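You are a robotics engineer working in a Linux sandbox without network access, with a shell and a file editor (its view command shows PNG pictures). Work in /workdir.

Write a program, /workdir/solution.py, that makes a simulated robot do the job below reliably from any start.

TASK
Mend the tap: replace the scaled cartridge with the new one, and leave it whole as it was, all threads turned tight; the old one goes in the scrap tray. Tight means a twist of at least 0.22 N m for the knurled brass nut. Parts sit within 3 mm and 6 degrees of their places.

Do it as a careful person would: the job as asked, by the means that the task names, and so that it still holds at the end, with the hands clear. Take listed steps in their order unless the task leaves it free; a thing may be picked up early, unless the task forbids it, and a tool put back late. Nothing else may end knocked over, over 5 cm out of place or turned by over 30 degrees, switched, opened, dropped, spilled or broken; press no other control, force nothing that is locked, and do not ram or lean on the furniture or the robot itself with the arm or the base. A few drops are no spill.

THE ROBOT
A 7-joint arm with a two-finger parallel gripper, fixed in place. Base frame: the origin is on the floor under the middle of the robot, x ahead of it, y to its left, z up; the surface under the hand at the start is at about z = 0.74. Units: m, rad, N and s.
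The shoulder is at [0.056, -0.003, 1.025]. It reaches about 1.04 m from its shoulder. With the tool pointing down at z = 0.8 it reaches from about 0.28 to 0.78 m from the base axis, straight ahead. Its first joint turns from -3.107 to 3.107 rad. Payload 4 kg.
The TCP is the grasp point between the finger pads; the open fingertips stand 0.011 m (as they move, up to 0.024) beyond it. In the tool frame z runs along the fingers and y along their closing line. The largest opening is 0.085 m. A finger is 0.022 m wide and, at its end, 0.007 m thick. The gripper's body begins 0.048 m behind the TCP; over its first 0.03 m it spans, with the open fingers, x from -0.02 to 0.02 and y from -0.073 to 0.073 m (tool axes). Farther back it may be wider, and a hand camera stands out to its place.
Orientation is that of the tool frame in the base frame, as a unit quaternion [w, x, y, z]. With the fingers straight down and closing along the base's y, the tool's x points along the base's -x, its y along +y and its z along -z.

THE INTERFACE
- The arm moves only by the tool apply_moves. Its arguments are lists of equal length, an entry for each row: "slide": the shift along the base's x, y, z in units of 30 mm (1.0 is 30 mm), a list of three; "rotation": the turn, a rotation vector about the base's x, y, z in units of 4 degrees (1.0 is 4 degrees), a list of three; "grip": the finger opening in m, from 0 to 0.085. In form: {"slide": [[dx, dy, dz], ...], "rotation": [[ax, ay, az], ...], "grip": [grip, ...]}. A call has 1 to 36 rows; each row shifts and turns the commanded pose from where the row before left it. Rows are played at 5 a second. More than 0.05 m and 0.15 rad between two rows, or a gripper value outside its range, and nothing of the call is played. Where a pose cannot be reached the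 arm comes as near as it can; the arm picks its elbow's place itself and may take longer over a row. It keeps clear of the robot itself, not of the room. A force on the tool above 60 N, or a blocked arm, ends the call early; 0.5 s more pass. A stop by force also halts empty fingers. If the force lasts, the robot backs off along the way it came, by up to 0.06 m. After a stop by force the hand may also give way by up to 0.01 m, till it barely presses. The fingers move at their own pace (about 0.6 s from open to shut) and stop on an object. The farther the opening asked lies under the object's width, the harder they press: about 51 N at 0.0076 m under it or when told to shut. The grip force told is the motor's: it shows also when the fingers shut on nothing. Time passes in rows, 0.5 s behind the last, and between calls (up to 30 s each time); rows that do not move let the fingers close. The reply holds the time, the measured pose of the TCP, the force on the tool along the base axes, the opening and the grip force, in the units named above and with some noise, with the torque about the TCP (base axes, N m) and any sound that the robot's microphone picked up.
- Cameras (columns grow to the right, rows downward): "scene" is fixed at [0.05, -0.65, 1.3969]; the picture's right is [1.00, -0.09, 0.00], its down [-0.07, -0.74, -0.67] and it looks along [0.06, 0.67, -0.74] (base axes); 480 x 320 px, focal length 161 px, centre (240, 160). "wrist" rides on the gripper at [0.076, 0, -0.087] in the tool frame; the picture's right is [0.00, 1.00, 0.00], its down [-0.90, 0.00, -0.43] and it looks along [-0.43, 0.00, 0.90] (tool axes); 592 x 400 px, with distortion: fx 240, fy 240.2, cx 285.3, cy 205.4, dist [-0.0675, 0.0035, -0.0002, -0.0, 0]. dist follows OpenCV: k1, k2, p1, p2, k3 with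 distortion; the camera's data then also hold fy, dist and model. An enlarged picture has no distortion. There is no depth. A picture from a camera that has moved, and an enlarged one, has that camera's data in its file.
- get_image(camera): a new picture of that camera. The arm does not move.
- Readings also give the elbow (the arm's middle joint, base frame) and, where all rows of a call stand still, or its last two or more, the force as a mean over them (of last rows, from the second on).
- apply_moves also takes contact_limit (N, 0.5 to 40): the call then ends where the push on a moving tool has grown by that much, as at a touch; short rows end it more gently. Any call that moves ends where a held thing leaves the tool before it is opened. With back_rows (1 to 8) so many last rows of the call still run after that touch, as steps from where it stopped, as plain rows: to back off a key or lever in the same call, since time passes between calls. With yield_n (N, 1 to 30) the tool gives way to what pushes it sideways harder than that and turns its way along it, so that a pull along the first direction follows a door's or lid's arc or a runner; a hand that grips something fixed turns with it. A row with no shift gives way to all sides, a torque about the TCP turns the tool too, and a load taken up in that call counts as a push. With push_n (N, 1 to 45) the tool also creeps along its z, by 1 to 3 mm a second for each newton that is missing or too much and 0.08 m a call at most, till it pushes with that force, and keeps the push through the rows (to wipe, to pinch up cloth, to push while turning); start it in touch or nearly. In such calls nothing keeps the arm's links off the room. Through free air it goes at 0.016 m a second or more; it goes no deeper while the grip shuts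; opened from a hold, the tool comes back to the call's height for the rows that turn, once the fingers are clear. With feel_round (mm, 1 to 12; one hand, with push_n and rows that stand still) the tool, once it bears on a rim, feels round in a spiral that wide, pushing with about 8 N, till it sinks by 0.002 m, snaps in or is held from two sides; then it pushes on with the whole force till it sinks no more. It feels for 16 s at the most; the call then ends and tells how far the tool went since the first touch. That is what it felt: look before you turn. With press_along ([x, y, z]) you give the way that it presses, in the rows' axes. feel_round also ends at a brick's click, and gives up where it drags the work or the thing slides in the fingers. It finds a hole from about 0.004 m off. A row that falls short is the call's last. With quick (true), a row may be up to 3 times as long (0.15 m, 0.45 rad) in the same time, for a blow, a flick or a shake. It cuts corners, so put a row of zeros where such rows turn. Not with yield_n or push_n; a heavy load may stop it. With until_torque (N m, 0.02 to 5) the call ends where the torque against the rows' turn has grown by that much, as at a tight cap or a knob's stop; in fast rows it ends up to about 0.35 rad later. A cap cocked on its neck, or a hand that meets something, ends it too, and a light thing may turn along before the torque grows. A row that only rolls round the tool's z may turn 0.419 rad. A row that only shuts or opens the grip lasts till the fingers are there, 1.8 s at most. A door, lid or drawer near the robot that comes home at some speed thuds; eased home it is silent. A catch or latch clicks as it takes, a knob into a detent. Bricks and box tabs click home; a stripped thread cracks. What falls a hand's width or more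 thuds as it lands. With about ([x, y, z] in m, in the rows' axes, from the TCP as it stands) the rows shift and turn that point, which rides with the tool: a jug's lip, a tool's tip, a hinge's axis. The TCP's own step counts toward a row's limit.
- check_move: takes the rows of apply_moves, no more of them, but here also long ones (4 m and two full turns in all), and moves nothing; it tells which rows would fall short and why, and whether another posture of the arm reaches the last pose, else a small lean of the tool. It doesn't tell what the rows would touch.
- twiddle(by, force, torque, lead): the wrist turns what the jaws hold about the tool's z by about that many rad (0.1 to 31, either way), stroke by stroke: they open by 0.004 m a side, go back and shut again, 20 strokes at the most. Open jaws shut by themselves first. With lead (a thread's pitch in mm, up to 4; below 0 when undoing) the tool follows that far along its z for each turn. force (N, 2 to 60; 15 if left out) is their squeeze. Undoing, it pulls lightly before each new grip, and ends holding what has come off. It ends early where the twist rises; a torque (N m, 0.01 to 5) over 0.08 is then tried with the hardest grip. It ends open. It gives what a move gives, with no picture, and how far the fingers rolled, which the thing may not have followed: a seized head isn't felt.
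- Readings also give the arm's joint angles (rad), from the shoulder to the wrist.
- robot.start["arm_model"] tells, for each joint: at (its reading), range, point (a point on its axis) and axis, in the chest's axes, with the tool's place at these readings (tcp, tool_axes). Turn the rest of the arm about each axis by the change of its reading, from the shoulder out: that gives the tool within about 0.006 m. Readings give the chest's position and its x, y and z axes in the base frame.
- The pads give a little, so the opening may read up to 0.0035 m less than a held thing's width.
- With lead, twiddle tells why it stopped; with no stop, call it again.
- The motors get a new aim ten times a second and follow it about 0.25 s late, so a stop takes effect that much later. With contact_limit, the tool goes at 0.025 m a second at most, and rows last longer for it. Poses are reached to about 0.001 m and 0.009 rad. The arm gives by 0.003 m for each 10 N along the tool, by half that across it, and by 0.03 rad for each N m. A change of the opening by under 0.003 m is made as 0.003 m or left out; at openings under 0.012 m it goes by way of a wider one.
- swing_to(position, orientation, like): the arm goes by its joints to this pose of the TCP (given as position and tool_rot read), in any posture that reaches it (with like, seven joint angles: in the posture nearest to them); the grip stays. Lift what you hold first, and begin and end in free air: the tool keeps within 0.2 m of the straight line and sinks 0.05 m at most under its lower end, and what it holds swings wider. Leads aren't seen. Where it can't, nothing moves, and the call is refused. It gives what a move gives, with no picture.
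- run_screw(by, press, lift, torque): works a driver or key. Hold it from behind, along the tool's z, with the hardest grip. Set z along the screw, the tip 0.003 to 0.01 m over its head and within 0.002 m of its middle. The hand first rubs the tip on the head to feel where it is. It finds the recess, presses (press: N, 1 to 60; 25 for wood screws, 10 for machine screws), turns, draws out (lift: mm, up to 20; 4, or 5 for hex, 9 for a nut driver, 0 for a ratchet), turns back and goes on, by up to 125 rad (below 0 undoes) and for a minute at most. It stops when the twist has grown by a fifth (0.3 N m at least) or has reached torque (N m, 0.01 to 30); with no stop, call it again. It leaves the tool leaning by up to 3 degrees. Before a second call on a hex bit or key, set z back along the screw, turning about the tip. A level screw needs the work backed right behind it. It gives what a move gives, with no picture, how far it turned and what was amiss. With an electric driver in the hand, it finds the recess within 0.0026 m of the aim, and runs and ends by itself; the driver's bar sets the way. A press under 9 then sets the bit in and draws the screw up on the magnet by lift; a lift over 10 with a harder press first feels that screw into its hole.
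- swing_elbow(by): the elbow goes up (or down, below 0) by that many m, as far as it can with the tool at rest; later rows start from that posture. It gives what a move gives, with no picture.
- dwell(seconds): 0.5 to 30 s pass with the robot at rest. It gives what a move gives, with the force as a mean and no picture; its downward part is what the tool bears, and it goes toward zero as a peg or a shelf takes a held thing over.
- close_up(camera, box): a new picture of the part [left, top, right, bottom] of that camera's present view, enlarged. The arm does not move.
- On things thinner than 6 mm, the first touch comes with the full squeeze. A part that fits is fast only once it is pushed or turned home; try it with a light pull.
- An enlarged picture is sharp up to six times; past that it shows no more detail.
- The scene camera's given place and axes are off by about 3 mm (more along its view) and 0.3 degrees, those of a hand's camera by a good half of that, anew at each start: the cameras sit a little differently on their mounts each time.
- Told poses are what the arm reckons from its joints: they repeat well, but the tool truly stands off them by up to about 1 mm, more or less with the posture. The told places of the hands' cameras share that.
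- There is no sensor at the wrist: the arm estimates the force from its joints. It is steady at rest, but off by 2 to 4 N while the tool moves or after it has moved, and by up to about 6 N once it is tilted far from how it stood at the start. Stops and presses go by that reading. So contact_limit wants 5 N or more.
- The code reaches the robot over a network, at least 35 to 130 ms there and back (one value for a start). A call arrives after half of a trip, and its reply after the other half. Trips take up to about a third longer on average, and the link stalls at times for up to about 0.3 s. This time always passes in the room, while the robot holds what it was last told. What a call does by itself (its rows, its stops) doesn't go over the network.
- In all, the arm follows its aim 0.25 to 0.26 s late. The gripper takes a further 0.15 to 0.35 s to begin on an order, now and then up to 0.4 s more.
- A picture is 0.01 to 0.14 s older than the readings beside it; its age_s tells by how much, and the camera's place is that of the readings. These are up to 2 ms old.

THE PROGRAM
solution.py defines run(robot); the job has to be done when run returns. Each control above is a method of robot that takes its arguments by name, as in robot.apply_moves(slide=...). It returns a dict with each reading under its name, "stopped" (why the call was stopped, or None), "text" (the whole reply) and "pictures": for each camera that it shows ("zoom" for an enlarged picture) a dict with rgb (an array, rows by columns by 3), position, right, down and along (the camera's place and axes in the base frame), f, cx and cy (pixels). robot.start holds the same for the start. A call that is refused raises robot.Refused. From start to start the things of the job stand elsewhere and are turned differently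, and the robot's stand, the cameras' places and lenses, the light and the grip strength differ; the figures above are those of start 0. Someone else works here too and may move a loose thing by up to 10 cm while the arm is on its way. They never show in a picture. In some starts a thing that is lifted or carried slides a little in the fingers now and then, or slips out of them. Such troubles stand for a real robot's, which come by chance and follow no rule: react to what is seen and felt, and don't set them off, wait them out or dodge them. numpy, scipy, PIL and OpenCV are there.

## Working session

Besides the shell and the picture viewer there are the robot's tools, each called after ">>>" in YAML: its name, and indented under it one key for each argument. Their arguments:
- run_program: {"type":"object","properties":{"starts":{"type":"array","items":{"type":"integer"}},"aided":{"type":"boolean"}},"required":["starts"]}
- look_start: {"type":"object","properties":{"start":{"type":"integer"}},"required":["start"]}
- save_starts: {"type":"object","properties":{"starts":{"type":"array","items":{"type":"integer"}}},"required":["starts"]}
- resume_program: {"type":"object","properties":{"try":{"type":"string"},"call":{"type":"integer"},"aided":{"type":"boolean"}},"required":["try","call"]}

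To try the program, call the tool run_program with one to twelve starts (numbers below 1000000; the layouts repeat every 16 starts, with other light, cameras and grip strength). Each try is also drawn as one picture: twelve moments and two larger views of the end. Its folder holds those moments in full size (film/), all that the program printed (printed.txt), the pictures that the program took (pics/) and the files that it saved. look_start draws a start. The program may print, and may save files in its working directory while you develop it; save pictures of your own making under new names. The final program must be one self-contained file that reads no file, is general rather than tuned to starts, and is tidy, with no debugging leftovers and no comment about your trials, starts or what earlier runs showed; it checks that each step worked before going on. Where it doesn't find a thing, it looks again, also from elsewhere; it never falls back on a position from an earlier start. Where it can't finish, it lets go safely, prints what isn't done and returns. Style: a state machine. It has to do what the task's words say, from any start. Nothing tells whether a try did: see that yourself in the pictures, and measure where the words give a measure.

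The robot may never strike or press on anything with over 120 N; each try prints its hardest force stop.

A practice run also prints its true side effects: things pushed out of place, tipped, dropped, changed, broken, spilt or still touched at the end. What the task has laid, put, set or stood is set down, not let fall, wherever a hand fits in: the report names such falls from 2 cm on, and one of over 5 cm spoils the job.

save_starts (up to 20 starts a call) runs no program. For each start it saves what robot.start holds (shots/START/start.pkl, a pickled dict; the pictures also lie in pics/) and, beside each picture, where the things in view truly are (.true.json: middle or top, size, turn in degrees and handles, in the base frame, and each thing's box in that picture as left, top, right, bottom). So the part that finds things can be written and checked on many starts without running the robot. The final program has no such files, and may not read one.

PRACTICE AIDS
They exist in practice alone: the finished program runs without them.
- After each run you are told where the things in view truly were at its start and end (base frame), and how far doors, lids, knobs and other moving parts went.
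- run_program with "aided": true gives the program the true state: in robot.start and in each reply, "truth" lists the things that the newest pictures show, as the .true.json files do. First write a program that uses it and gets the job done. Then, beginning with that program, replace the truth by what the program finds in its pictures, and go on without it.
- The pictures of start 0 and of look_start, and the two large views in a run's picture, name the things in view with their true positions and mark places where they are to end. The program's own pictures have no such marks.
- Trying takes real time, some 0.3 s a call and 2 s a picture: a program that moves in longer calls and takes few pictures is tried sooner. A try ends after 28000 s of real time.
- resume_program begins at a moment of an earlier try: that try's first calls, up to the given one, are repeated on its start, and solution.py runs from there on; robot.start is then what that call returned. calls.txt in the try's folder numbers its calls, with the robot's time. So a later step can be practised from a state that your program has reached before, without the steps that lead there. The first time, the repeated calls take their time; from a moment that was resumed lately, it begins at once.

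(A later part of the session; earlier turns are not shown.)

```bash
cd /workdir && cat src/g_job.py
```

```text
# ---------------------------------------------------------------------------- the job

PULL_LEAN = 42 * DEG    # leaning keeps the wrist near the shoulder, which then has strength to spare
TIGHT = 0.65            # N m on the nut, with a margin over what the task asks
SURE = 0.42             # share of an outline that has to lie on edges
HIGH = BENCH + 0.25     # the TCP's height at which it clears the tap whatever hangs on either
PATIENCE = 12           # setbacks for each part


def level(hand, z):
    return frame(at_height(hand[:3, 3], z), hand[:3, :3])


def backed(hand, distance):
    return hand @ frame(-UP * distance)


class Job:
    """The state machine. A state does one thing, checks it, and returns the state that follows."""

    def __init__(self, robot):
        self.arm = Arm(robot)
        self.eyes = Eyes(robot, self.arm)
        parts = tap_parts()
        self.lever, self.dome, self.ring, self.nut, self.old, self.new = parts
        self.bench = Bench(parts, self.arm)
        self.steps = [(part, "bench") for part in parts[:4]] + [(self.old, "tray")]
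        self.steps += [(part, "tap") for part in (self.new, self.nut, self.ring, self.dome, self.lever)]
        self.part, self.goal = self.steps[0]
        self.setbacks = dict.fromkeys(parts, 0)
        self.second_go = False  # the part has been driven home once in vain
        self.failed_grips = []
        self.reference = []     # views of the bench as it was at first

    def run(self):
        state = self.survey
        while state is not None and self.setbacks[self.part] < PATIENCE:
            try:
                state = state()
            except (Trouble, self.arm.robot.Refused) as trouble:
                print(f"{self.part.name}, {state.__name__}: {trouble}")
                self.setbacks[self.part] += 1
                state = self.recover
        if self.steps:
            self.give_up()

    # ------------------------------------------------------------------ getting about

    def cruise_height(self):
        """The TCP's height at which the fingers and what they hold pass over the tap."""
        if self.part.place in ("lost", "fallen"):
            return HIGH
        hang = 0.026
        if self.arm.held is not None:
            hang = max(hang, self.arm.position[2] - self.foot()[2])
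        return self.bench.tap_top() + 0.012 + hang

    def aloft(self, hand):
        return level(hand, self.cruise_height())

    def rise(self, height=0.0):
        height = max(height, self.cruise_height())
        if self.arm.position[2] < height - 3 * MM:
            self.arm.move(self.arm.drawn_in(level(self.arm.aim, height)), step=0.01)

    def travel(self, hand):
        self.rise()
        self.arm.move(self.aloft(hand))

    def ahead(self, radius, lean=0.0, swing=0.0):
        """A pose of the hand at this radius, on its present bearing or swung off it."""
        yaw = self.arm.inward(self.arm.position) + swing
        return hand_at(self.arm.shoulder - heading(yaw) * radius, yaw, lean)

    def hover(self, point, aside=0.0):
        """Brings the camera over a point; for a far one the hand stays back, and leans to look out."""
        yaw, radius = self.arm.inward(point), self.arm.radius(point)
        back = radius - np.clip(radius - self.eyes.offset, 0.3, 0.65)
        self.travel(hand_at(point + heading(yaw) * back + heading(yaw + math.pi / 2) * aside,
                            yaw, np.clip(3 * (radius - 0.73), 0, 45 * DEG)))

    def set_elbow(self, out):
        """Changes the arm's posture over the bench, with an empty hand that hardly leans."""
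        if not self.arm.elbow_is(out):
            self.travel(self.ahead(0.6, 12 * DEG))
            self.arm.swing_elbow(out)

    def regroup(self):
        """Takes the empty hand up high, and the arm into its plain posture."""
        self.rise(HIGH)
        self.arm.square_up(level(self.ahead(0.5), HIGH + 0.02))

    # ------------------------------------------------------------------ finding things

    def lookouts(self):
        """Views of the bench: from here, from the fixed camera, then from high up all round."""
        yield self.eyes.wide()
        yield self.eyes.scene()
        for hand in [self.ahead(0.55, 25 * DEG, swing * DEG) for swing in (0, 30, -30, 60, -60)]:
            self.rise(HIGH)
            self.arm.move(level(hand, HIGH + 0.06))
            yield self.eyes.wide()

    def look_round(self):
        """Views to all sides from high over the tap, always from the same poses."""
        axis, views = at_height(self.bench.tap[:3, 3], HIGH), []
        self.rise(HIGH)
        for swing in (110, 0, -110):
            self.arm.move(self.arm.drawn_in(hand_at(axis, self.arm.inward(axis) + swing * DEG)))
            views.append(self.eyes.wide())
        return views

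    def mask_known(self, views, but=None):
        for view in views:
            view.posts = self.bench.posts(but) + [0, 0, 0.008, 0.006]
        return views

    def find_tray(self, views=()):
        for view in itertools.chain(views, self.lookouts()):
            for middle, sides, yaw in self.eyes.blobs(view, "red", TRAY_RIM, 0.07, 0.19, 0.03):
                if np.abs(sides - TRAY_SIZE).max() < 0.025:
                    self.bench.tray = upright(at_height(middle, BENCH + TRAY_FLOOR), yaw)
                    return
        raise Trouble("the scrap tray is not to be seen")

    def sight(self, part):
        """Whether the part stands upright on the bench about where it is thought to."""
        near = upright(at_height(part.pose[:3, 3], BENCH))
        self.hover(near[:3, 3])
        view = self.eyes.close(near[:3, 3] + UP * part.height / 2, max(0.06, part.length + 0.015))
        pose, share = find_standing(view, part, near, 25)
        if share > SURE:
            part.place, part.pose = "bench", pose
        return share > SURE

    def study(self, part, place):
        """The part's pose if it lies near this place, whichever way round."""
        for _ in range(2):
            views = []
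            for aside in (-0.08, 0.0, 0.08):
                self.hover(place, aside)
                views.append(self.eyes.close(place, 0.08 + 0.55 * part.length))
                views[-1].posts = self.bench.posts(part)
            seat = self.bench.seat(part)
            hints = [seat, shifted(seat, UP * part.entry * MM)] * (flat(place - seat[:3, 3]) < 0.05)
            pose, share = find_fallen(views, part, place, hints)
            place, before = carry(pose, UP * part.height / 2), place
            if not self.bench.is_open(place):
                return None
            if share > 0.65 or np.linalg.norm(place - before) < 0.025:
                break
        return pose if share > SURE + 0.04 else None

    def suspects(self, part):
        """Places where a loose part may be, the likeliest first."""
        axis, low = self.bench.tap[:3, 3], BENCH + 0.025
        on_tap = at_height(axis, self.bench.tap_top() - 0.015)
        if part.pose is not None:
            yield on_tap if flat(part.pose[:3, 3] - axis) < 0.02 else at_height(part.pose[:3, 3], low)
        if part.place == "lost":
            views = self.mask_known(self.look_round(), part)
            yield from (at_height(place, low) for place in find_changes(self.reference, views, axis)[:4])
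            yield from (on_tap, at_height(axis, BENCH + 0.075))
        known = self.bench.posts(part)[:, :2]
        for view in self.lookouts():
            blobs = self.eyes.blobs(view, part.colour, min(part.height / 2, 0.025),
                                    min(part.radius, part.height), part.radius + part.length + part.height + 0.02)
            places = [at_height(middle, low) for middle, _, _ in blobs
                      if cdist([middle[:2]], known).min() > 0.025]
            yield from sorted(places, key=lambda place: flat(place - axis))[:3]

    def find_loose(self, part):
        """Looks for a part that is not in the hand, and notes how it lies; tells whether it is found."""
        if part.pose is not None:
            if part.place == "bench" and self.sight(part):
                return True
            part.place = "lost"
        studied = []
        for place in self.suspects(part):
            if self.bench.is_open(place) and all(np.linalg.norm(place - other) > 0.03 for other in studied):
                studied.append(place)
                pose = self.study(part, place)
                if pose is not None:
                    part.place, part.pose = "tap" if self.bench.seats(part, pose) else "fallen", pose
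                    if tilt_of(pose) < 15 * DEG and abs(pose[2, 3] - BENCH) < 0.011:
                        self.sight(part)
                    return True
        return False

    # ------------------------------------------------------------------ holding a part

    def open_for(self, part):
        self.arm.fingers(part.width * MM + 0.026)

    def close_on(self, part):
        """Takes the part in the usual way; the pads bring it square between them."""
        if not self.arm.grasp(part.pose, part.width * MM):
            part.place = "lost"
            raise Trouble("the fingers have not got it")
        hand = hand_at(self.arm.position, *hand_angles(self.arm.pose)[:2])
        self.arm.held = np.linalg.inv(hand) @ part.pose
        self.arm.held[1, 3] = 0

    def let_go(self, place):
        part = self.part
        part.place, part.pose, self.arm.held = place, self.arm.pose @ self.arm.held, None
        self.open_for(part)

    def check_hold(self):
        """Makes sure that the part is in the fingers, and from an upright hand sees if it has slid."""
        part, arm = self.part, self.arm
        if not arm.holds:
            raise Trouble("it is no longer in the fingers")
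        if part.place == "fallen" or lean_of(arm.pose) > 15 * DEG:
            return
        view = self.eyes.close(carry(arm.pose @ arm.held, UP * min(part.height / 2, 0.03)), 0.04)
        for slack in ((4, 6), (12, 30)):
            pose, share = find_held(view, part, view.tool @ arm.held, slack)
            if share > SURE:
                arm.held = np.linalg.inv(view.tool) @ pose
                return

    def foot(self):
        return carry(self.arm.pose, self.arm.held[:3, 3])

    def hand_for(self, pose):
        """The hand's pose that has the held part at this pose."""
        return pose @ np.linalg.inv(self.arm.held)

    def facing(self, point, rest=np.eye(4)):
        """The turn of the held part at a point with which the camera faces the robot."""
        return self.arm.inward(point) - hand_angles(self.hand_for(rest))[0]

    def present(self, pose, height):
        """Holds the part at some height over a pose."""
        self.arm.move(shifted(self.hand_for(pose), UP * height), step=0.015)

    def free_pose(self, rest=np.eye(4), retreat=0.0):
        """A pose for the held part at a free spot, where it is easy to take again. rest is how it is
        to rest there, and retreat how far the hand will draw back."""
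        part, arm, bench = self.part, self.arm, self.bench
        centres, radii = hand_spheres(WIDE_OPEN)
        plain = part.place == "hand"
        for most, spot in itertools.product((0, 30, 180) if plain else (180,), bench.spots()):
            usual = arm.inward(spot) + math.pi * part.keyed if plain and part.lines else self.facing(spot, rest)
            for swing in sorted(range(-most, most + 1, 15), key=abs):
                standing = upright(spot, usual + swing * DEG)
                hand = self.hand_for(standing @ rest)
                path = [self.aloft(hand), hand, backed(hand, retreat), self.aloft(backed(hand, retreat))]
                if not all(map(arm.reaches, path)):
                    continue
                spheres = carry_each(np.array(path[1:3] + [plain_grip(part, standing, arm.inward(spot))]), centres)
                posts = part.posts(standing)
                if (bench.room(spheres, radii, part).min() > 0.025
                        and bench.room_from_clutter(spheres, radii).min() > 0
                        and bench.room(posts[:, [0, 1, 3]] * [1, 1, 0], posts[:, 2], part) > 0.025
                        and arm.gets_through(path)):
                    bench.used.append(spot)
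                    return standing @ rest
        raise Trouble("there is no room for it")

    def bring_over(self, pose):
        self.travel(self.hand_for(pose))
        self.present(pose, 0.035)
        self.check_hold()
        self.present(pose, 0.02)

    def set_down(self, pose):
        """Lowers the held part onto a surface, by touch."""
        self.bring_over(pose)
        if not self.arm.touch_down(0.035) or abs(self.foot()[2] - pose[2, 3]) > 0.012:
            raise Trouble("it has not come down where it should")
        self.arm.unload()

    # ------------------------------------------------------------------ states: looking

    def survey(self):
        """Finds the tap by its wooden block."""
        self.arm.square_up(hand_at(self.arm.position, self.arm.inward(self.arm.position)))
        for view in self.lookouts():
            for middle, _, _ in self.eyes.blobs(view, "wood", BLOCK_TOP * MM, 0.06, 0.2, 0.05):
                self.hover(middle)
                for near, _, yaw in self.eyes.blobs(self.eyes.wide(), "wood", BLOCK_TOP * MM,
                                                    0.06, 0.2, 0.05):
                    if flat(near - middle) < 0.06:
                        pose, share = find_block(self.eyes.close(near, 0.12), near, yaw)
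                        if share > SURE:
                            self.bench.tap = upright(at_height(pose[:3, 3], BENCH), yaw_of(pose))
                            return self.measure_tap
        raise Trouble("the tap is not to be seen")

    def measure_tap(self):
        """Looks at the tap from all sides: for its axis and the spout's side, and the camera's mount."""
        axis, views = self.bench.tap[:3, 3], []
        for swing in (-110, 0, 110):
            self.travel(hand_at(axis, self.arm.inward(axis) + swing * DEG))
            views.append(self.eyes.close(axis + UP * 0.02, 0.1))
        self.hover(axis)
        views.append(self.eyes.close(axis + UP * 0.02, 0.13))
        pose, share = self.eyes.calibrate(views, self.bench.tap)
        if share < 0.6:
            raise Trouble("the tap's block does not look as it should")
        handle = find_yaw(views[-1], self.lever, shifted(pose, UP * self.lever.seat * MM))
        flip = math.pi * (abs(wrap(yaw_of(handle) - yaw_of(pose))) > math.pi / 2)
        self.bench.tap = upright(at_height(pose[:3, 3], BENCH), yaw_of(pose) + flip)
        return self.map_bench

    def map_bench(self):
        """Finds the free room round the tap, the scrap tray and the new cartridge."""
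        self.eyes.first.remount(self.eyes.mount)
        views = [self.eyes.wide()] + self.look_round()
        self.bench.chart(views + [self.eyes.first])
        self.find_tray(views)
        self.hover(self.bench.tap[:3, 3])
        if not self.find_loose(self.new):
            raise Trouble("the new cartridge is not to be seen")
        self.reference = self.mask_known(views[1:])
        return self.next_step

    def locate(self):
        """Looks where and how a loose part lies now."""
        part = self.part
        self.rise()
        self.set_elbow(out=False)
        self.open_for(part)
        if not self.find_loose(part):
            self.setbacks[part] += 3
            if self.goal != "tap":
                part.place = "tap"
            raise Trouble("it is not to be seen")
        if part.place == "tap":
            return self.next_step
        if self.goal == "tray" and self.bench.in_tray(carry(part.pose, UP * part.height / 2)):
            part.place = "tray"
            return self.step_done
        if part.place == "fallen" or self.choose_yaw(part) is None:
            return self.take_fallen
        return self.step_done if self.goal == "bench" else self.pick

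    # ------------------------------------------------------------------ states: sequence

    def next_step(self):
        if not self.steps:
            return self.withdraw
        self.part, self.goal = self.steps[0]
        if self.part.place != "tap":
            return self.locate
        if self.goal != "tap":
            return self.grip_fitted
        return self.screw_on if self.part is self.nut else self.press_home

    def put_away(self):
        """The state that takes the held part off the hand, other than by fitting it."""
        if self.part.place == "fallen":
            return self.stand_up
        return self.scrap if self.goal == "tray" else self.park

    def step_done(self):
        self.rise()
        self.steps.pop(0)
        self.second_go = False
        return self.next_step

    def withdraw(self):
        self.rise()
        self.arm.fingers(WIDE_OPEN)
        self.arm.move(level(self.ahead(0.42), HIGH + 0.05))

    # ------------------------------------------------------------------ states: taking apart

    def grip_fitted(self):
        part = self.part
        part.pose = self.bench.seat(part)
        yaw = yaw_of(self.bench.tap) if part.lines else self.arm.inward(part.pose[:3, 3])
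        hand = plain_grip(part, part.pose, yaw, PULL_LEAN * part.tight)
        self.set_elbow(out=part.tight)
        self.open_for(part)
        self.travel(hand)
        self.arm.move(hand, step=0.008, contact_limit=12)
        if part is self.nut:
            return self.centre_on_nut
        self.close_on(part)
        return self.pull_off

    def centre_on_nut(self):
        """Takes the tap's axis from the nut, seen from where the camera will see the held parts."""
        nut, arm = self.nut, self.arm
        view = self.eyes.close(nut.pose[:3, 3] + UP * nut.height / 2, 0.04)
        pose, share = refine([view], nut, nut.pose, [1.5, 1.5, 1, 0.01, 0.01, 0.01],
                             windows=(2, 1.2, 0.8, 0.5, 0.4, 0.3))
        if share > SURE:
            self.bench.tap[:2, 3] = nut.pose[:2, 3] = pose[:2, 3]
            arm.move(frame(at_height(pose[:3, 3], arm.aim[2, 3]), arm.aim[:3, :3]))
        return self.unscrew

    def pull_off(self):
        """Pulls straight up, harder and harder, till the part follows."""
        arm, start = self.arm, self.arm.position
        while arm.position[2] - start[2] < (self.part.entry + 5) * MM:
            if arm.aim[2, 3] - arm.position[2] > 0.03 or not arm.shift(UP * 0.004, rest=1):
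                raise Trouble("it does not come off")
        return self.lift_off

    def unscrew(self):
        """Undoes the nut; whenever the turning stops, a light pull tells whether it is free."""
        nut, arm, turned = self.nut, self.arm, 0.0
        for _ in range(8):
            gently = {"torque": 0.4} if turned > math.pi else {}
            text = arm.call("twiddle", by=-2 * math.pi, force=30, lead=-THREAD_PITCH, **gently)
            turned -= arm.reading["fingers rolled"]
            if "stopped" in text or turned > 7 * math.pi:
                nut.pose = shifted(self.bench.seat(nut), UP * nut.entry * MM)
                self.close_on(nut)
                start = arm.position
                arm.shift(UP * 0.005, rest=2)
                if arm.position[2] - start[2] > 3.5 * MM:
                    return self.lift_off
                arm.unload()
        raise Trouble("it does not come off")

    def lift_off(self):
        self.part.place = "hand"
        self.rise()
        self.check_hold()
        return self.put_away()

    def park(self):
        """Stands the held part on the bench."""
        self.set_down(self.free_pose())
        self.let_go("bench")
        part = self.part
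        part.pose = upright(at_height(part.pose[:3, 3], BENCH), yaw_of(part.pose))
        return self.step_done if self.goal == "bench" else self.locate

    def scrap(self):
        """Stands the old cartridge in the tray, and sees that the tray is still round it."""
        def in_tray():
            middle = self.bench.tray[:3, 3]
            return upright(middle, self.facing(middle))

        hand = self.hand_for(in_tray())
        self.travel(shifted(hand, heading(hand_angles(hand)[0]) * 0.06))
        self.find_tray()
        self.set_down(in_tray())
        self.let_go("tray")
        self.rise()
        self.set_elbow(out=False)
        self.hover(self.bench.tray[:3, 3])
        self.find_tray()
        if not self.bench.in_tray(self.part.pose[:3, 3]):
            self.part.place = "bench"
            raise Trouble("it has missed the tray")
        return self.step_done

    # ------------------------------------------------------------------ states: putting together

    def choose_yaw(self, part):
        """The yaw for the usual grip on a part that stands on the bench, if there is one with room."""
        if part.lines:
            usual, step = yaw_of(part.pose) + math.pi * part.keyed, 90 if part.keyed else 180
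        else:
            usual, step = self.arm.inward(part.pose[:3, 3]), 15
        centres, radii = hand_spheres(part.width * MM, part.width * MM + 0.026)
        options = []
        for yaw in usual + np.arange(0, 360, step) * DEG:
            hand = plain_grip(part, part.pose, yaw)
            room = self.bench.room(carry(hand, centres), radii, part)
            if room > 3 * MM and all(self.arm.reaches(level(hand, z)) for z in (
                    hand[2, 3], self.cruise_height() + part.hold * MM / 2)):
                options.append((min(room / 0.004, 3) - 0.1 * abs(wrap(yaw - usual)), yaw))
        return max(options)[1] if options else None

    def pick(self):
        """Takes a part that stands on the bench, with a last look just over it."""
        part, arm = self.part, self.arm
        yaw = self.choose_yaw(part)
        hand = plain_grip(part, part.pose, yaw)
        self.travel(hand)
        arm.move(shifted(hand, UP * (part.height - part.hold * MM + 0.012)), step=0.015)
        view = self.eyes.close(part.pose[:3, 3] + UP * part.height / 2, 0.045)
        pose, share = refine([view], part, part.pose, [2, 2, 0.3, 0.01, 0.01, 2 * bool(part.lines) + 0.01],
                             windows=(2, 1.2, 0.8, 0.5, 0.4))
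        if share < SURE or not looks_right([view], part, pose):
            raise Trouble("it is no longer where it was")
        part.pose = pose
        arm.move(plain_grip(part, pose, yaw), step=0.004, contact_limit=8)
        self.close_on(part)
        part.place = "hand"
        arm.shift(UP * 0.02, step=0.005)
        self.check_hold()
        return self.fit if self.goal == "tap" else self.put_away()

    def fit(self):
        """Lowers the held part into or over the tap, feeling for the way if it catches."""
        part, arm = self.part, self.arm
        seat = self.bench.seat(part)
        if not part.lines:
            seat = upright(seat[:3, 3], self.facing(seat[:3, 3]))
        hand = self.hand_for(seat)
        if lean_of(hand) > 12 * DEG or abs(wrap(hand_angles(hand)[0] - arm.inward(seat[:3, 3]))) > 125 * DEG:
            self.setbacks[part] += 1
            return self.park
        clear = self.bench.tap_top() + 0.005 - seat[2, 3]
        self.travel(hand)
        self.check_hold()
        self.present(seat, clear)
        arm.trim(self.hand_for(seat))
        arm.sounds = ""
        arm.touch_down(clear + 0.008)
        for feels in itertools.count():
            if self.foot()[2] - seat[2, 3] < (part.entry + 2.5) * MM:
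                break
            if feels == 2:
                raise Trouble("it does not go on")
            self.feel_round()
        if part.keyed:
            self.push(30, until=lambda: self.foot()[2] < seat[2, 3] + 0.5 * MM)
        arm.unload()
        self.let_go("tap")
        return self.next_step

    def feel_round(self):
        self.arm.call("apply_moves", slide=[[0, 0, 0]] * 3, rotation=[[0, 0, 0]] * 3,
                      grip=[self.arm.opening] * 3, push_n=10, feel_round=3, press_along=[0, 0, -1])

    def push(self, most, until):
        """Presses down harder and harder, up to a force or till something has happened."""
        arm = self.arm
        while not until() and arm.force[2] < most and arm.position[2] - arm.aim[2, 3] < 0.045:
            if not arm.shift(-UP * 0.003, step=0.0015, rest=1):
                break

    def come_over(self, hand):
        """Brings the open hand to a pose on the tap's axis: directly if it is there already."""
        if flat(self.arm.position - hand[:3, 3]) > 0.01:
            self.travel(hand)
        self.arm.move(level(self.arm.aim, hand[2, 3]), step=0.008, contact_limit=12)
        self.arm.move(hand, step=0.003)

    def screw_on(self):
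        nut, arm = self.nut, self.arm
        entry = shifted(self.bench.seat(nut), UP * nut.entry * MM)
        self.come_over(plain_grip(nut, entry, arm.inward(entry[:3, 3])))
        for _ in range(7):
            text = arm.call("twiddle", by=2 * math.pi, force=30, lead=THREAD_PITCH, torque=TIGHT)
            arm.opening = arm.gap
            if "rose to the torque" in text and abs(arm.reading["fingers rolled"]) < 0.3:
                return self.press_home
        raise Trouble("it does not get tight")

    def press_home(self):
        """Bears on the part's top with the fingertips: to make it click, and to feel its height."""
        part, arm = self.part, self.arm
        clicks = part in (self.dome, self.lever)
        top = self.bench.seat(part)[:3, 3] + UP * (part.height + fingertip(part.crown * MM))
        over = hand_at(top + UP * 0.012, arm.inward(top))
        self.come_over(over)
        arm.fingers(part.crown * MM)
        arm.touch_down(0.018)
        if part.tight:
            self.push(52 if clicks else 25, until=lambda: clicks and "snap" in arm.sounds)
            arm.unload()
        proud = arm.position[2] - top[2]
        arm.move(over, step=0.004)
        if abs(proud) > 2.5 * MM or clicks and "snap" not in arm.sounds:
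            raise Trouble(f"it is not home ({proud / MM:.1f} mm)")
        return self.step_done

    # ------------------------------------------------------------------ states: when it goes wrong

    def recover(self):
        """Gets the hand clear, and goes on from where the part now is."""
        part, arm = self.part, self.arm
        arm.unload()
        if not self.reference:
            self.rise(HIGH)
            return self.survey
        if arm.holds and part.place != "tap":
            self.rise()
            return self.put_away()
        if arm.held is not None and not arm.holds:
            part.place, part.pose = "lost", arm.pose @ arm.held
        arm.held = None
        arm.fingers(max(arm.opening, part.width * MM + 0.026))
        self.regroup()
        if part.place == "tap" and self.goal == "tap":
            if self.second_go:
                self.steps.insert(0, (part, "bench"))
            self.second_go = not self.second_go
        return self.next_step

    def take_fallen(self):
        """Takes a part that has fallen over, or that stands where the usual grip cannot get at it."""
        part, arm = self.part, self.arm
        part.place = "fallen"
        self.setbacks[part] += 1
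        for hand, width in fallen_grips(part, self.bench):
            before = backed(hand, 0.04)
            path = [self.aloft(before), before, hand, self.aloft(hand)]
            if (all(np.abs(hand - other).max() > 0.3 for other in self.failed_grips)
                    and all(map(arm.reaches, path)) and arm.gets_through(path)):
                break
        else:
            self.failed_grips.clear()
            raise Trouble("the hand cannot get at it")
        self.failed_grips.append(hand)
        arm.fingers(width + PLAY)
        self.travel(before)
        arm.move(shifted(before, UP * 0.05), step=0.015)
        arm.move(before, step=0.005, contact_limit=10)
        arm.move(hand, step=0.004, contact_limit=10)
        if not arm.grasp(part.pose, width):
            raise Trouble("the fingers have not got it")
        self.failed_grips.clear()
        self.rise()
        return self.stand_up

    def stand_up(self):
        """Sets the part down on its edge, and rolls it so nearly upright that it tips onto its foot."""
        part, arm = self.part, self.arm
        (up,), (roll,) = nearest_upright(part, np.linalg.inv(arm.held)[None], arm.width)
        hinge = np.cross(heading(math.atan2(up[1], up[0])), UP)
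        rest = frame(-UP * (part.skin @ up).min(), turn(hinge * math.acos(up[2])))
        pose = self.free_pose(rest, RETREAT)
        if roll > 0:
            hand, skin = self.hand_for(pose), carry(pose, part.skin)
            spoke = carry(hand, pad_middle(arm.width)) - skin[skin[:, 2].argmin()]
            self.bring_over(pose)
            arm.touch_down(0.02)
            arm.fingers(arm.gap - 2 * MM)
            end = hand[:3, 3] + turn(pose[:3, :3] @ hinge * -roll) @ spoke - spoke
            arm.shift(end - arm.aim[:3, 3], step=0.001, rest=2)
            arm.unload()
        else:
            self.set_down(pose)
        part.place, part.pose, arm.held = "lost", arm.pose @ arm.held, None
        arm.fingers(arm.width + RELEASE)
        arm.move(backed(arm.aim, RETREAT), step=0.006)
        self.regroup()
        return self.locate

    def give_up(self):
        """Sets down what the hand holds, gets clear, and tells what is left undone."""
        print("Not done:", ", ".join(f"{part.name} to the {goal}" for part, goal in self.steps))
        with contextlib.suppress(Trouble, self.arm.robot.Refused):
            self.arm.unload()
            if self.arm.holds and self.part.place != "tap":
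                self.put_away()()
        with contextlib.suppress(Trouble, self.arm.robot.Refused):
            if self.arm.holds and self.part.place != "tap":
                self.arm.touch_down(0.3)
            self.arm.held = None
            self.arm.fingers(WIDE_OPEN)
            self.regroup()


def run(robot):
    Job(robot).run()
```

```bash
cd /workdir && cat src/d_vision.py src/e_find.py
```

```text
# ---------------------------------------------------------------------------- seeing

def nudged(delta, about):
    """The motion by a shift and a rotation vector that are given in the frame `about`."""
    return about @ frame(delta[:3], turn(delta[3:])) @ np.linalg.inv(about)


def colour_mask(rgb, colour):
    r, g, b = np.moveaxis(np.asarray(rgb, np.float32) + 1, -1, 0)
    high, low = np.maximum(np.maximum(r, g), b), np.minimum(np.minimum(r, g), b)
    return {
        "blue": lambda: (r < 0.58 * b) & (g < 0.85 * b) & (b > 30),
        "red": lambda: (np.maximum(g, b) < 0.55 * r) & (r > 45),
        "wood": lambda: (g > 0.6 * r) & (g < 0.9 * r) & (b > 0.28 * r) & (b < 0.7 * r) & (r > 85),
        "brass": lambda: (g > 0.55 * r) & (g < 1.03 * r) & (b < 0.8 * g) & (r > 35),
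        "scale": lambda: (g > 0.8 * r) & (b > 0.55 * r) & (b < 0.88 * r) & (r > 60),
        "chrome": lambda: low > 0.6 * high,
        "grey": lambda: (low > 0.72 * high) & (high > 28),
    }[colour]()


class View:
    """A picture with its camera; for the hand camera also the hand's pose and opening."""

    def __init__(self, picture, tool=None, gap=None, mount=np.zeros(6)):
        self.picture, self.tool, self.gap = picture, tool, gap
        axes = np.array([picture["right"], picture["down"], picture["along"]]).T
        self.told = frame(picture["position"], Rotation.from_matrix(axes).as_matrix())
        self.rgb = picture["rgb"].astype(np.float32)
        self.soft = cv2.GaussianBlur(self.rgb, (0, 0), 0.8)
        self.posts = []     # things that are known to be in the way
        self.remount(mount)

    def remount(self, mount):
        """Corrects the camera's told place by a shift and a turn in its own axes."""
        self.camera = self.told @ frame(mount[:3], turn(mount[3:]))
        self.eye = self.camera[:3, 3]

    def project(self, points):
        local = (points - self.eye) @ self.camera[:3, :3]
        depth = np.maximum(local[..., 2], 0.01)
        x, y = local[..., 0] / depth, local[..., 1] / depth
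        p = self.picture
        if p.get("dist") is not None:
            k1, k2, p1, p2, k3 = p["dist"]
            r2 = np.minimum(x * x + y * y, 3.0)
            gain = 1 + r2 * (k1 + r2 * (k2 + r2 * k3))
            x, y = (x * gain + 2 * p1 * x * y + p2 * (r2 + 2 * x * x),
                    y * gain + 2 * p2 * x * y + p1 * (r2 + 2 * y * y))
        return np.stack([p["cx"] + p["f"] * x, p["cy"] + p.get("fy", p["f"]) * y], -1) - 0.5

    def scale(self, point):
        """Pixels to a mm at that point."""
        return self.picture["f"] * MM / ((point - self.eye) @ self.camera[:3, 2])

    def frames(self, pixels):
        rows, columns = self.rgb.shape[:2]
        return ((pixels > 1) & (pixels < [columns - 2, rows - 2])).all(axis=-1)

    def hand_hides(self, points):
        if self.tool is None:
            return np.zeros(len(points), bool)
        to_tool = np.linalg.inv(self.tool)
        eye, local = carry(to_tool, self.eye), carry(to_tool, points)
        hidden = np.zeros(len(points), bool)
        tip, half = fingertip(self.gap), self.gap / 2 + 0.3 * MM
        for low, high in (((-0.0115, half, -0.05), (0.0115, half + 0.009, tip + 0.5 * MM)),
                          ((-0.018, half + 0.002, -0.05), (0.018, half + 0.022, tip - 0.022)),
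                          ((-0.02, half + 0.002, -0.08), (0.02, 0.075, tip - 0.04)),
                          ((-0.038, 0, -0.15), (0.021, 0.045, -0.046))):
            for side in ((1, 1, 1), (1, -1, 1)):
                way = (local - eye) * side + 1e-9
                a, b = (low - eye * side) / way, (high - eye * side) / way
                enter, leave = np.minimum(a, b).max(axis=1), np.maximum(a, b).min(axis=1)
                hidden |= (enter < leave) & (enter < 1) & (leave > 0)
        return hidden

    def posts_hide(self, points):
        hidden, way = np.zeros(len(points), bool), self.eye - points
        for x, y, radius, top in self.posts:
            apart = [x, y] - points[:, :2]
            nearest = (apart * way[:, :2]).sum(1) / ((way[:, :2] ** 2).sum(1) + 1e-9)
            share = np.clip(nearest, 0, (top - points[:, 2]) / way[:, 2])
            hidden |= (points[:, 2] < top) & (np.hypot(*(apart - share[:, None] * way[:, :2]).T) < radius)
        return hidden

    def shows(self, points):
        return self.frames(self.project(points)) & ~self.hand_hides(points) & ~self.posts_hide(points)

    def colours(self, points):
        return sample(self.rgb, self.project(points))

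    def outline(self, part, pose):
        """The part's edge points and tangents (in its own frame) that this view shows."""
        points, tangents = part.edges(carry(np.linalg.inv(pose), self.eye))
        shown = self.shows(carry(pose, points))
        return points[shown], tangents[shown]

    def normals(self, points, tangents):
        pixels = self.project(points)
        along = self.project(points + tangents * 0.2 * MM) - pixels
        along /= np.linalg.norm(along, axis=-1, keepdims=True) + 1e-9
        return pixels, along[..., ::-1] * [-1, 1]

    def slopes(self, blur):
        """The products xx, xy and yy of the picture's slopes, after a blur in pixels."""
        blur = max(0.8, blur)
        soft = cv2.GaussianBlur(self.rgb, (0, 0), blur)
        gx, gy = (cv2.Sobel(soft, -1, *order) * blur / 8 for order in ((1, 0), (0, 1)))
        return np.stack([(gx * gx).mean(-1), (gx * gy).mean(-1), (gy * gy).mean(-1)], -1)

    def score(self, outline, poses, blur):
        """For each pose, how well the outline lies on edges of the picture (0 to 1).
        blur is in mm at the part."""
        points, tangents = outline
        if len(points) < 8:
            return np.zeros(len(poses))
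        slopes = self.slopes(blur * self.scale(poses[0][:3, 3]))
        scores = []
        for batch in np.array_split(poses, 1 + len(poses) // 1500):
            axes = batch[:, :3, :3].transpose(0, 2, 1)
            pixels, n = self.normals(points @ axes + batch[:, None, :3, 3], tangents @ axes)
            scores.append((edge_across(sample(slopes, pixels), n) * self.frames(pixels)).mean(axis=1))
        return np.concatenate(scores)

    def nearest_edges(self, points, tangents, window):
        """The edge next to each outline point, looked for `window` mm across the outline."""
        pixels, normal = self.normals(points, tangents)
        window = max(1.5, window * self.scale(points.mean(axis=0)))
        offsets = np.arange(-window - 1.5, window + 1.51, 0.25)
        line = pixels[:, None] + offsets[:, None] * normal[:, None]
        along = (normal[:, ::-1] * [1, -1])[:, None]
        profile = sum(sample(self.soft, line + k * along) for k in (-3, -1.5, 0, 1.5, 3)) / 5
        slope = np.linalg.norm(profile[:, 8:] - profile[:, :-8], axis=-1)
        offsets = offsets[4:-4]
        peaks = slope == ndimage.maximum_filter1d(slope, 7, axis=1)
        peaks[:, [0, -1]] = False
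        weight = peaks * np.sqrt(slope) * np.exp(-(offsets / window) ** 2)
        best = weight.argmax(axis=1)
        strength = (slope * peaks)[np.arange(len(best)), best]
        trust = np.clip((strength - 5) / 15, 0, 1)
        return pixels + normal * offsets[best][:, None], normal, trust


def edge_across(slopes, normal):
    """How clearly these slopes make an edge across a normal (0 to 1)."""
    xx, xy, yy = np.moveaxis(slopes, -1, 0)
    nx, ny = np.moveaxis(normal, -1, 0)
    across = xx * nx * nx + 2 * xy * nx * ny + yy * ny * ny
    edge = np.maximum(np.sqrt(np.abs(across)) - 1.5 * np.sqrt(np.abs(xx + yy - across)), 0)
    return edge / (edge + 5)


def sample(image, pixels):
    """The image's values at pixels given in an array of any shape."""
    listed = np.asarray(pixels, np.float32).reshape(-1, 2)
    grid = np.pad(listed, ((0, -len(listed) % 1024), (0, 0))).reshape(-1, 1024, 2)
    values = cv2.remap(image, grid, None, cv2.INTER_LINEAR, borderMode=cv2.BORDER_REPLICATE)
    return values.reshape(-1, 3)[:len(listed)].reshape(*pixels.shape[:-1], 3)


def fit_edges(views, part, place, freedom, windows=(1.2, 0.8, 0.5, 0.4, 0.4)):
    """Pulls a part's outline onto the edges in the views. place(parameters) gives the part's pose;
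    freedom tells how far each parameter is likely to be from zero. Gives the parameters and the
    share of the outline that ends up on an edge."""
    x, share = np.zeros(len(freedom)), 0.0
    for window in windows:
        pose = place(x * freedom)
        seen = []
        for view in views:
            points, tangents = view.outline(part, pose)
            if len(points) >= 8:
                found = view.nearest_edges(carry(pose, points), tangents @ pose[:3, :3].T, window)
                seen.append((view, points, *found, view.scale(pose[:3, 3])))
        if not seen:
            return x * freedom, 0.0

        def misses(y):
            moved = place(y * freedom)
            return np.concatenate([((view.project(carry(moved, points)) - edge) * normal).sum(1)
                                   / scale for view, points, edge, normal, _, scale in seen])

        trust = np.concatenate([entry[4] for entry in seen])
        for _ in range(3):
            miss = misses(x)
            slopes = np.stack([(misses(x + 1e-3 * e) - miss) / 1e-3 for e in np.eye(len(x))], 1)
            weight = trust / (1 + (miss / (0.4 * window)) ** 2) / 0.4 ** 2
            x = x - np.linalg.solve(slopes.T @ (slopes * weight[:, None]) + np.eye(len(x)),
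                                    slopes.T @ (weight * miss) + x)
        share = float(np.mean((np.abs(misses(x)) < 0.75 * window) & (trust > 0.15)))
    place(x * freedom)
    return x * freedom, share


def refine(views, part, pose, freedom, about=None, **options):
    """Fits a pose that is already nearly right; freedom is in mm and degrees in the frame about."""
    about = frame(pose[:3, 3]) if about is None else about
    delta, share = fit_edges(views, part, lambda d: nudged(d, about) @ pose,
                             np.multiply(freedom, [MM] * 3 + [DEG] * 3), **options)
    return nudged(delta, about) @ pose, share


def pose_grid(pose, about, *ranges):
    """All poses from shifts (mm) and turns (degrees) in the frame about; a range is (most, step)."""
    axes = [np.arange(-(most // step), most // step + 1) * step for most, step in ranges]
    deltas = np.stack(np.meshgrid(*axes, indexing="ij"), -1).reshape(-1, 6)
    motions = np.tile(np.eye(4), (len(deltas), 1, 1))
    motions[:, :3, :3], motions[:, :3, 3] = turn(deltas[:, 3:] * DEG), deltas[:, :3] * MM
    return about @ motions @ np.linalg.inv(about) @ pose


def best_poses(poses, scores, count, apart=2.5 * MM):
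    """The best poses that lie apart from each other."""
    scores, chosen = scores.copy(), []
    while len(chosen) < count and scores.max() > 0:
        chosen.append(poses[scores.argmax()])
        scores[np.linalg.norm(poses[:, :3, 3] - chosen[-1][:3, 3], axis=1) < apart] = 0
    return chosen


FIXED = (0, 1)


class Votes:
    """Scores an outline at all places round a point at once, by sliding it over a view's edges."""
    CELL, RIM, WAYS = 1.5, 36, 12

    def __init__(self, view, centre, spread):
        self.view, self.centre = view, view.project(centre)
        self.shift = int(spread / MM / self.CELL)
        self.cell = self.CELL * view.scale(centre)
        cells = np.arange(-self.shift - self.RIM, self.shift + self.RIM + 1)
        pixels = self.centre + np.stack(np.meshgrid(cells, cells), -1) * self.cell
        slopes = sample(view.slopes(0.5 * self.cell), pixels)
        edges = np.stack([edge_across(slopes, heading(way)[:2]) * view.frames(pixels)
                          for way in np.arange(self.WAYS) * math.pi / self.WAYS])
        edges = 0.5 * edges + 0.5 * ndimage.maximum_filter(edges, (1, 3, 3))
        self.edges = np.lib.stride_tricks.sliding_window_view(
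            edges.astype(np.float32), [2 * self.shift + 1] * 2, axis=(1, 2))

    def cells(self, points, most):
        cells = np.rint((self.view.project(points) - self.centre) / self.cell).astype(int)
        return tuple(np.clip(cells, -most, most).T[::-1] + most)

    def tally(self, part, pose):
        """The score of the part's outline for each shift from this pose."""
        points, tangents = part.edges(carry(np.linalg.inv(pose), self.view.eye))
        points, tangents = carry(pose, points[::2]), tangents[::2] @ pose[:3, :3].T
        normals = self.view.normals(points, tangents)[1]
        ways = np.rint(np.arctan2(normals[:, 1], normals[:, 0]) / math.pi * self.WAYS).astype(int)
        return self.edges[(ways % self.WAYS, *self.cells(points, self.RIM))].mean(axis=0)


class Plan:
    """A view redrawn from above, on a level square of the given height."""
    CELL = 0.002

    def __init__(self, view, centre, half, z):
        self.corner = at_height(centre, z) - [half, half, 0]
        count = int(2 * half / self.CELL)
        self.points = self.point(np.stack(np.meshgrid(np.arange(count), np.arange(count)), -1))
        self.rgb = view.colours(self.points)
        self.seen = view.shows(self.points.reshape(-1, 3)).reshape(count, count)
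        grey = self.seen & colour_mask(self.rgb, "grey")
        light = cv2.GaussianBlur(self.rgb.mean(axis=-1), (0, 0), 0.8)
        self.light = light / (np.median(light[grey]) if grey.any() else 1)
        self.bench = grey & (self.light > 0.45) & (self.light < 1.75)
        self.busy = ndimage.morphological_gradient(self.light, 3) > 0.3

    def point(self, cell):
        cell = np.asarray(cell, float)
        return self.corner + np.concatenate([cell, 0 * cell[..., :1]], -1) * self.CELL

    def blobs(self, mask, smallest, largest, bridge=0.006):
        """Patches of the mask with the bench round them, as (middle, sides, yaw of the long side)."""
        size = 2 * int(bridge / self.CELL / 2) + 1
        disc = cv2.getStructuringElement(cv2.MORPH_ELLIPSE, (size, size))
        mask = cv2.morphologyEx((mask & self.seen).astype(np.uint8), cv2.MORPH_CLOSE, disc)
        found = []
        for contour in cv2.findContours(mask, cv2.RETR_EXTERNAL, cv2.CHAIN_APPROX_NONE)[0]:
            middle, sides, angle = cv2.minAreaRect(contour)
            sides = (np.array(sides) + 1) * self.CELL
            if sides.min() < smallest or sides.max() > largest:
                continue
            body = cv2.fillConvexPoly(np.zeros_like(mask), cv2.convexHull(contour), 1)
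            near, far = (cv2.dilate(body, np.ones((n, n), np.uint8)) > 0 for n in (7, 19))
            if (self.bench & far & ~near).sum() > 0.3 * (far & ~near).sum():
                found.append((self.point(middle), np.sort(sides)[::-1],
                              (angle + 90 * (sides[1] > sides[0])) * DEG))
        return sorted(found, key=lambda blob: -blob[1].prod())



def find_standing(view, part, near, spread):
    """Looks for a part that stands upright within `spread` mm of a pose. Gives its pose and the
    share of its outline that the picture bears out."""
    body = replace(part, lines=[])
    poses = pose_grid(near, frame(near[:3, 3]), (spread, 1), (spread, 1), *[FIXED] * 4)
    fits = [(near, 0.0)]
    for pose in best_poses(poses, view.score(view.outline(body, near), poses, 0.7), 4):
        pose, share = refine([view], body, pose, [2, 2, 0.3, 0.01, 0.01, 0.01])
        if part.lines:
            pose, share = refine([view], part, find_yaw(view, part, pose),
                                 [1, 1, 0.3, 0.01, 0.01, 3], windows=(0.8, 0.5, 0.4, 0.4))
        fits.append((pose, share * looks_right([view], part, pose)))
    return max(fits, key=lambda fit: fit[1])


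def find_fallen(views, part, near, hints):
    """Looks for a part that lies any way round, near a point or at one of the poses in hints."""
    body, middle = replace(part, lines=[]), UP * part.height / 2
    spread = 0.075 if part.handle else 0.05
    steps = [np.arange(-most, most + MM, 2 * MM) for most in (spread, spread, 0.026)]
    places = near + np.stack(np.meshgrid(*steps), -1).reshape(-1, 3)
    for x, y, radius, top in views[0].posts:
        places = places[(np.hypot(*(places[:, :2] - [x, y]).T) > radius) | (places[:, 2] > top - 0.04)]
    votes = [Votes(view, near, spread + 0.01) for view in views]
    cells = [each.cells(places, each.shift) for each in votes]
    found = []
    for axes in directions(9 * DEG):
        pose = frame(near - axes @ middle, axes)
        scores = sum(each.tally(body, pose)[at] for each, at in zip(votes, cells))
        scores[places[:, 2] - near[2] + carry(pose, body.skin)[:, 2].min() < BENCH - 3 * MM] = 0
        pose = frame(places[scores.argmax()] - near) @ pose
        if looks_right(views, part, pose):
            found.append((scores.max(), pose))
    seeds = []
    for _, pose in sorted(found, key=lambda each: -each[0]):
        if all(np.linalg.norm(carry(pose, middle) - carry(seed, middle)) > 5 * MM
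               or pose[:3, 2] @ seed[:3, 2] < 0.93 for seed in seeds):
            seeds.append(pose)
    fits = [(frame(near), 0.0)]
    for pose in hints + seeds[:14]:
        pose, _ = refine(views, body, pose, [2, 2, 2, 5, 5, 0.01], pose @ frame(middle),
                         windows=(2.5, 1.5, 1))
        if part.handle:
            poses = pose_grid(pose, pose, *[FIXED] * 5, (180, 1))
            pose = poses[sum(view.score(straight_edges(part), poses, 1.5) for view in views).argmax()]
        pose, share = refine(views, part if part.handle else body, pose,
                             [2, 2, 2, 4, 4, 3 if part.handle else 0.01], pose @ frame(middle),
                             windows=(2, 1.5, 1, 0.7, 0.5))
        skin = carry(pose, part.skin)
        if (looks_right(views, part, pose) and skin[:, 2].min() > BENCH - 6 * MM
                and np.mean([view.shows(skin) for view in views]) > 0.4):
            fits.append((pose, share))
    pose, share = max(fits, key=lambda fit: fit[1])
    if part.reversible and pose[2, 2] < 0:
        pose = pose @ frame(UP * part.height, turn([0, math.pi, 0]))
    return pose, share


def directions(step):
    """Axes whose z points every way, about a step apart."""
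    for tilt in np.arange(0, math.pi + step / 2, step):
        for yaw in np.linspace(0, 2 * math.pi, 1 + int(2 * math.pi * abs(math.sin(tilt)) / step), False):
            yield turn(UP * yaw) @ turn([0, tilt, 0])


def straight_edges(part):
    return [np.vstack(column) for column in zip(*(segment(*ends) for ends in part.lines))]


def find_yaw(view, part, pose):
    """Turns a pose about its axis till the handle or the key lies where the picture shows it."""
    poses = pose_grid(pose, pose, *[FIXED] * 5, (180, 1))
    if part.keyed:
        key = np.array([[19.2, y, KEY_TOP] for y in (-3, -1.5, 0, 1.5, 3)]) * MM
        points = np.array([carry(p, key) for p in poses])
        scores = view.colours(points)[..., 0].mean(axis=1)
        eye = carry(np.linalg.inv(pose), view.eye)
        middles = carry(np.linalg.inv(pose), points[:, 2])
        scores[part.contains(sight_lines(middles, eye)).any(axis=1)] = 0
    else:
        scores = view.score(straight_edges(part), poses, 0.7)
    return poses[ndimage.gaussian_filter1d(scores, 1.5, mode="wrap").argmax()]


def looks_right(views, part, pose):
    """Whether the part's face has the part's colour."""
    points = carry(pose, circle(*part.face)[0])
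    colours = np.vstack([view.colours(points)[view.shows(points)] for view in views])
    return len(colours) > 4 and colour_mask(colours, part.colour).mean() > 0.3


def find_held(view, part, near, slack):
    """Looks for a part between the pads, where it can slide and swing but not move sideways.
    slack is how far it may be from a pose, in mm and in degrees."""
    pads = view.tool @ frame([0, 0, fingertip(view.gap) - 0.01])
    slide, swing = slack
    poses = pose_grid(near, pads, (slide, 1), FIXED, (slide, 1), FIXED, (swing, 2), FIXED)
    scores = view.score(view.outline(part, near), poses, 0.6)
    spin = 2 * bool(part.lines) + 0.01
    options = dict(about=pads, windows=(0.8, 0.6, 0.4, 0.3, 0.3))
    unmoved = refine([view], part, near, [0.7, 0.7, 0.5, 0.1, 0.2, spin], **options)
    moved = max((refine([view], part, pose, [1.5, 0.7, 1.5, 0.3, 2, spin], **options)
                 for pose in [near] + best_poses(poses, scores, 4, 1.5 * MM)), key=lambda fit: fit[1])
    return moved if moved[1] > unmoved[1] + 0.08 else unmoved


def find_block(view, middle, yaw):
    """Fits the tap's block to a patch of wood with this middle and this long side."""
    near = upright(at_height(middle, BENCH), yaw + math.pi / 2)
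    view.posts = [(*middle[:2], 0.028, BENCH + TAP_TOP)]
    poses = pose_grid(near, near, (20, 2), (20, 2), FIXED, FIXED, FIXED, (12, 2))
    pose = poses[view.score(view.outline(BLOCK, near), poses, 1.5).argmax()]
    return refine([view], BLOCK, pose, [3, 3, 3, 0.01, 0.01, 2], windows=(3, 2, 1.5, 1.2))


def find_changes(before, after, centre):
    """Places on the bench where two sets of views from the same poses differ, the clearest first."""
    change, count = 0, 0
    for old, new in zip(before, after):
        old, new = (Plan(view, centre, 0.6, BENCH + 0.012) for view in (old, new))
        was, now = (np.log(cv2.GaussianBlur(plan.rgb, (0, 0), 1) + 15) for plan in (old, new))
        seen = old.seen & new.seen
        now -= np.median((now - was)[seen], axis=0)
        spread = np.ones((3, 3))
        beyond = np.maximum(now - cv2.dilate(was, spread), cv2.erode(was, spread) - now).max(axis=-1)
        change, count = change + seen * np.clip(beyond - 0.1, 0, 0.3), count + seen
    change = cv2.GaussianBlur(change / np.maximum(count, 1.5), (0, 0), 5)
    peaks = (change == ndimage.maximum_filter(change, 45)) & (change > 0.04)
    return list(new.points[peaks][np.argsort(-change[peaks])])
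```

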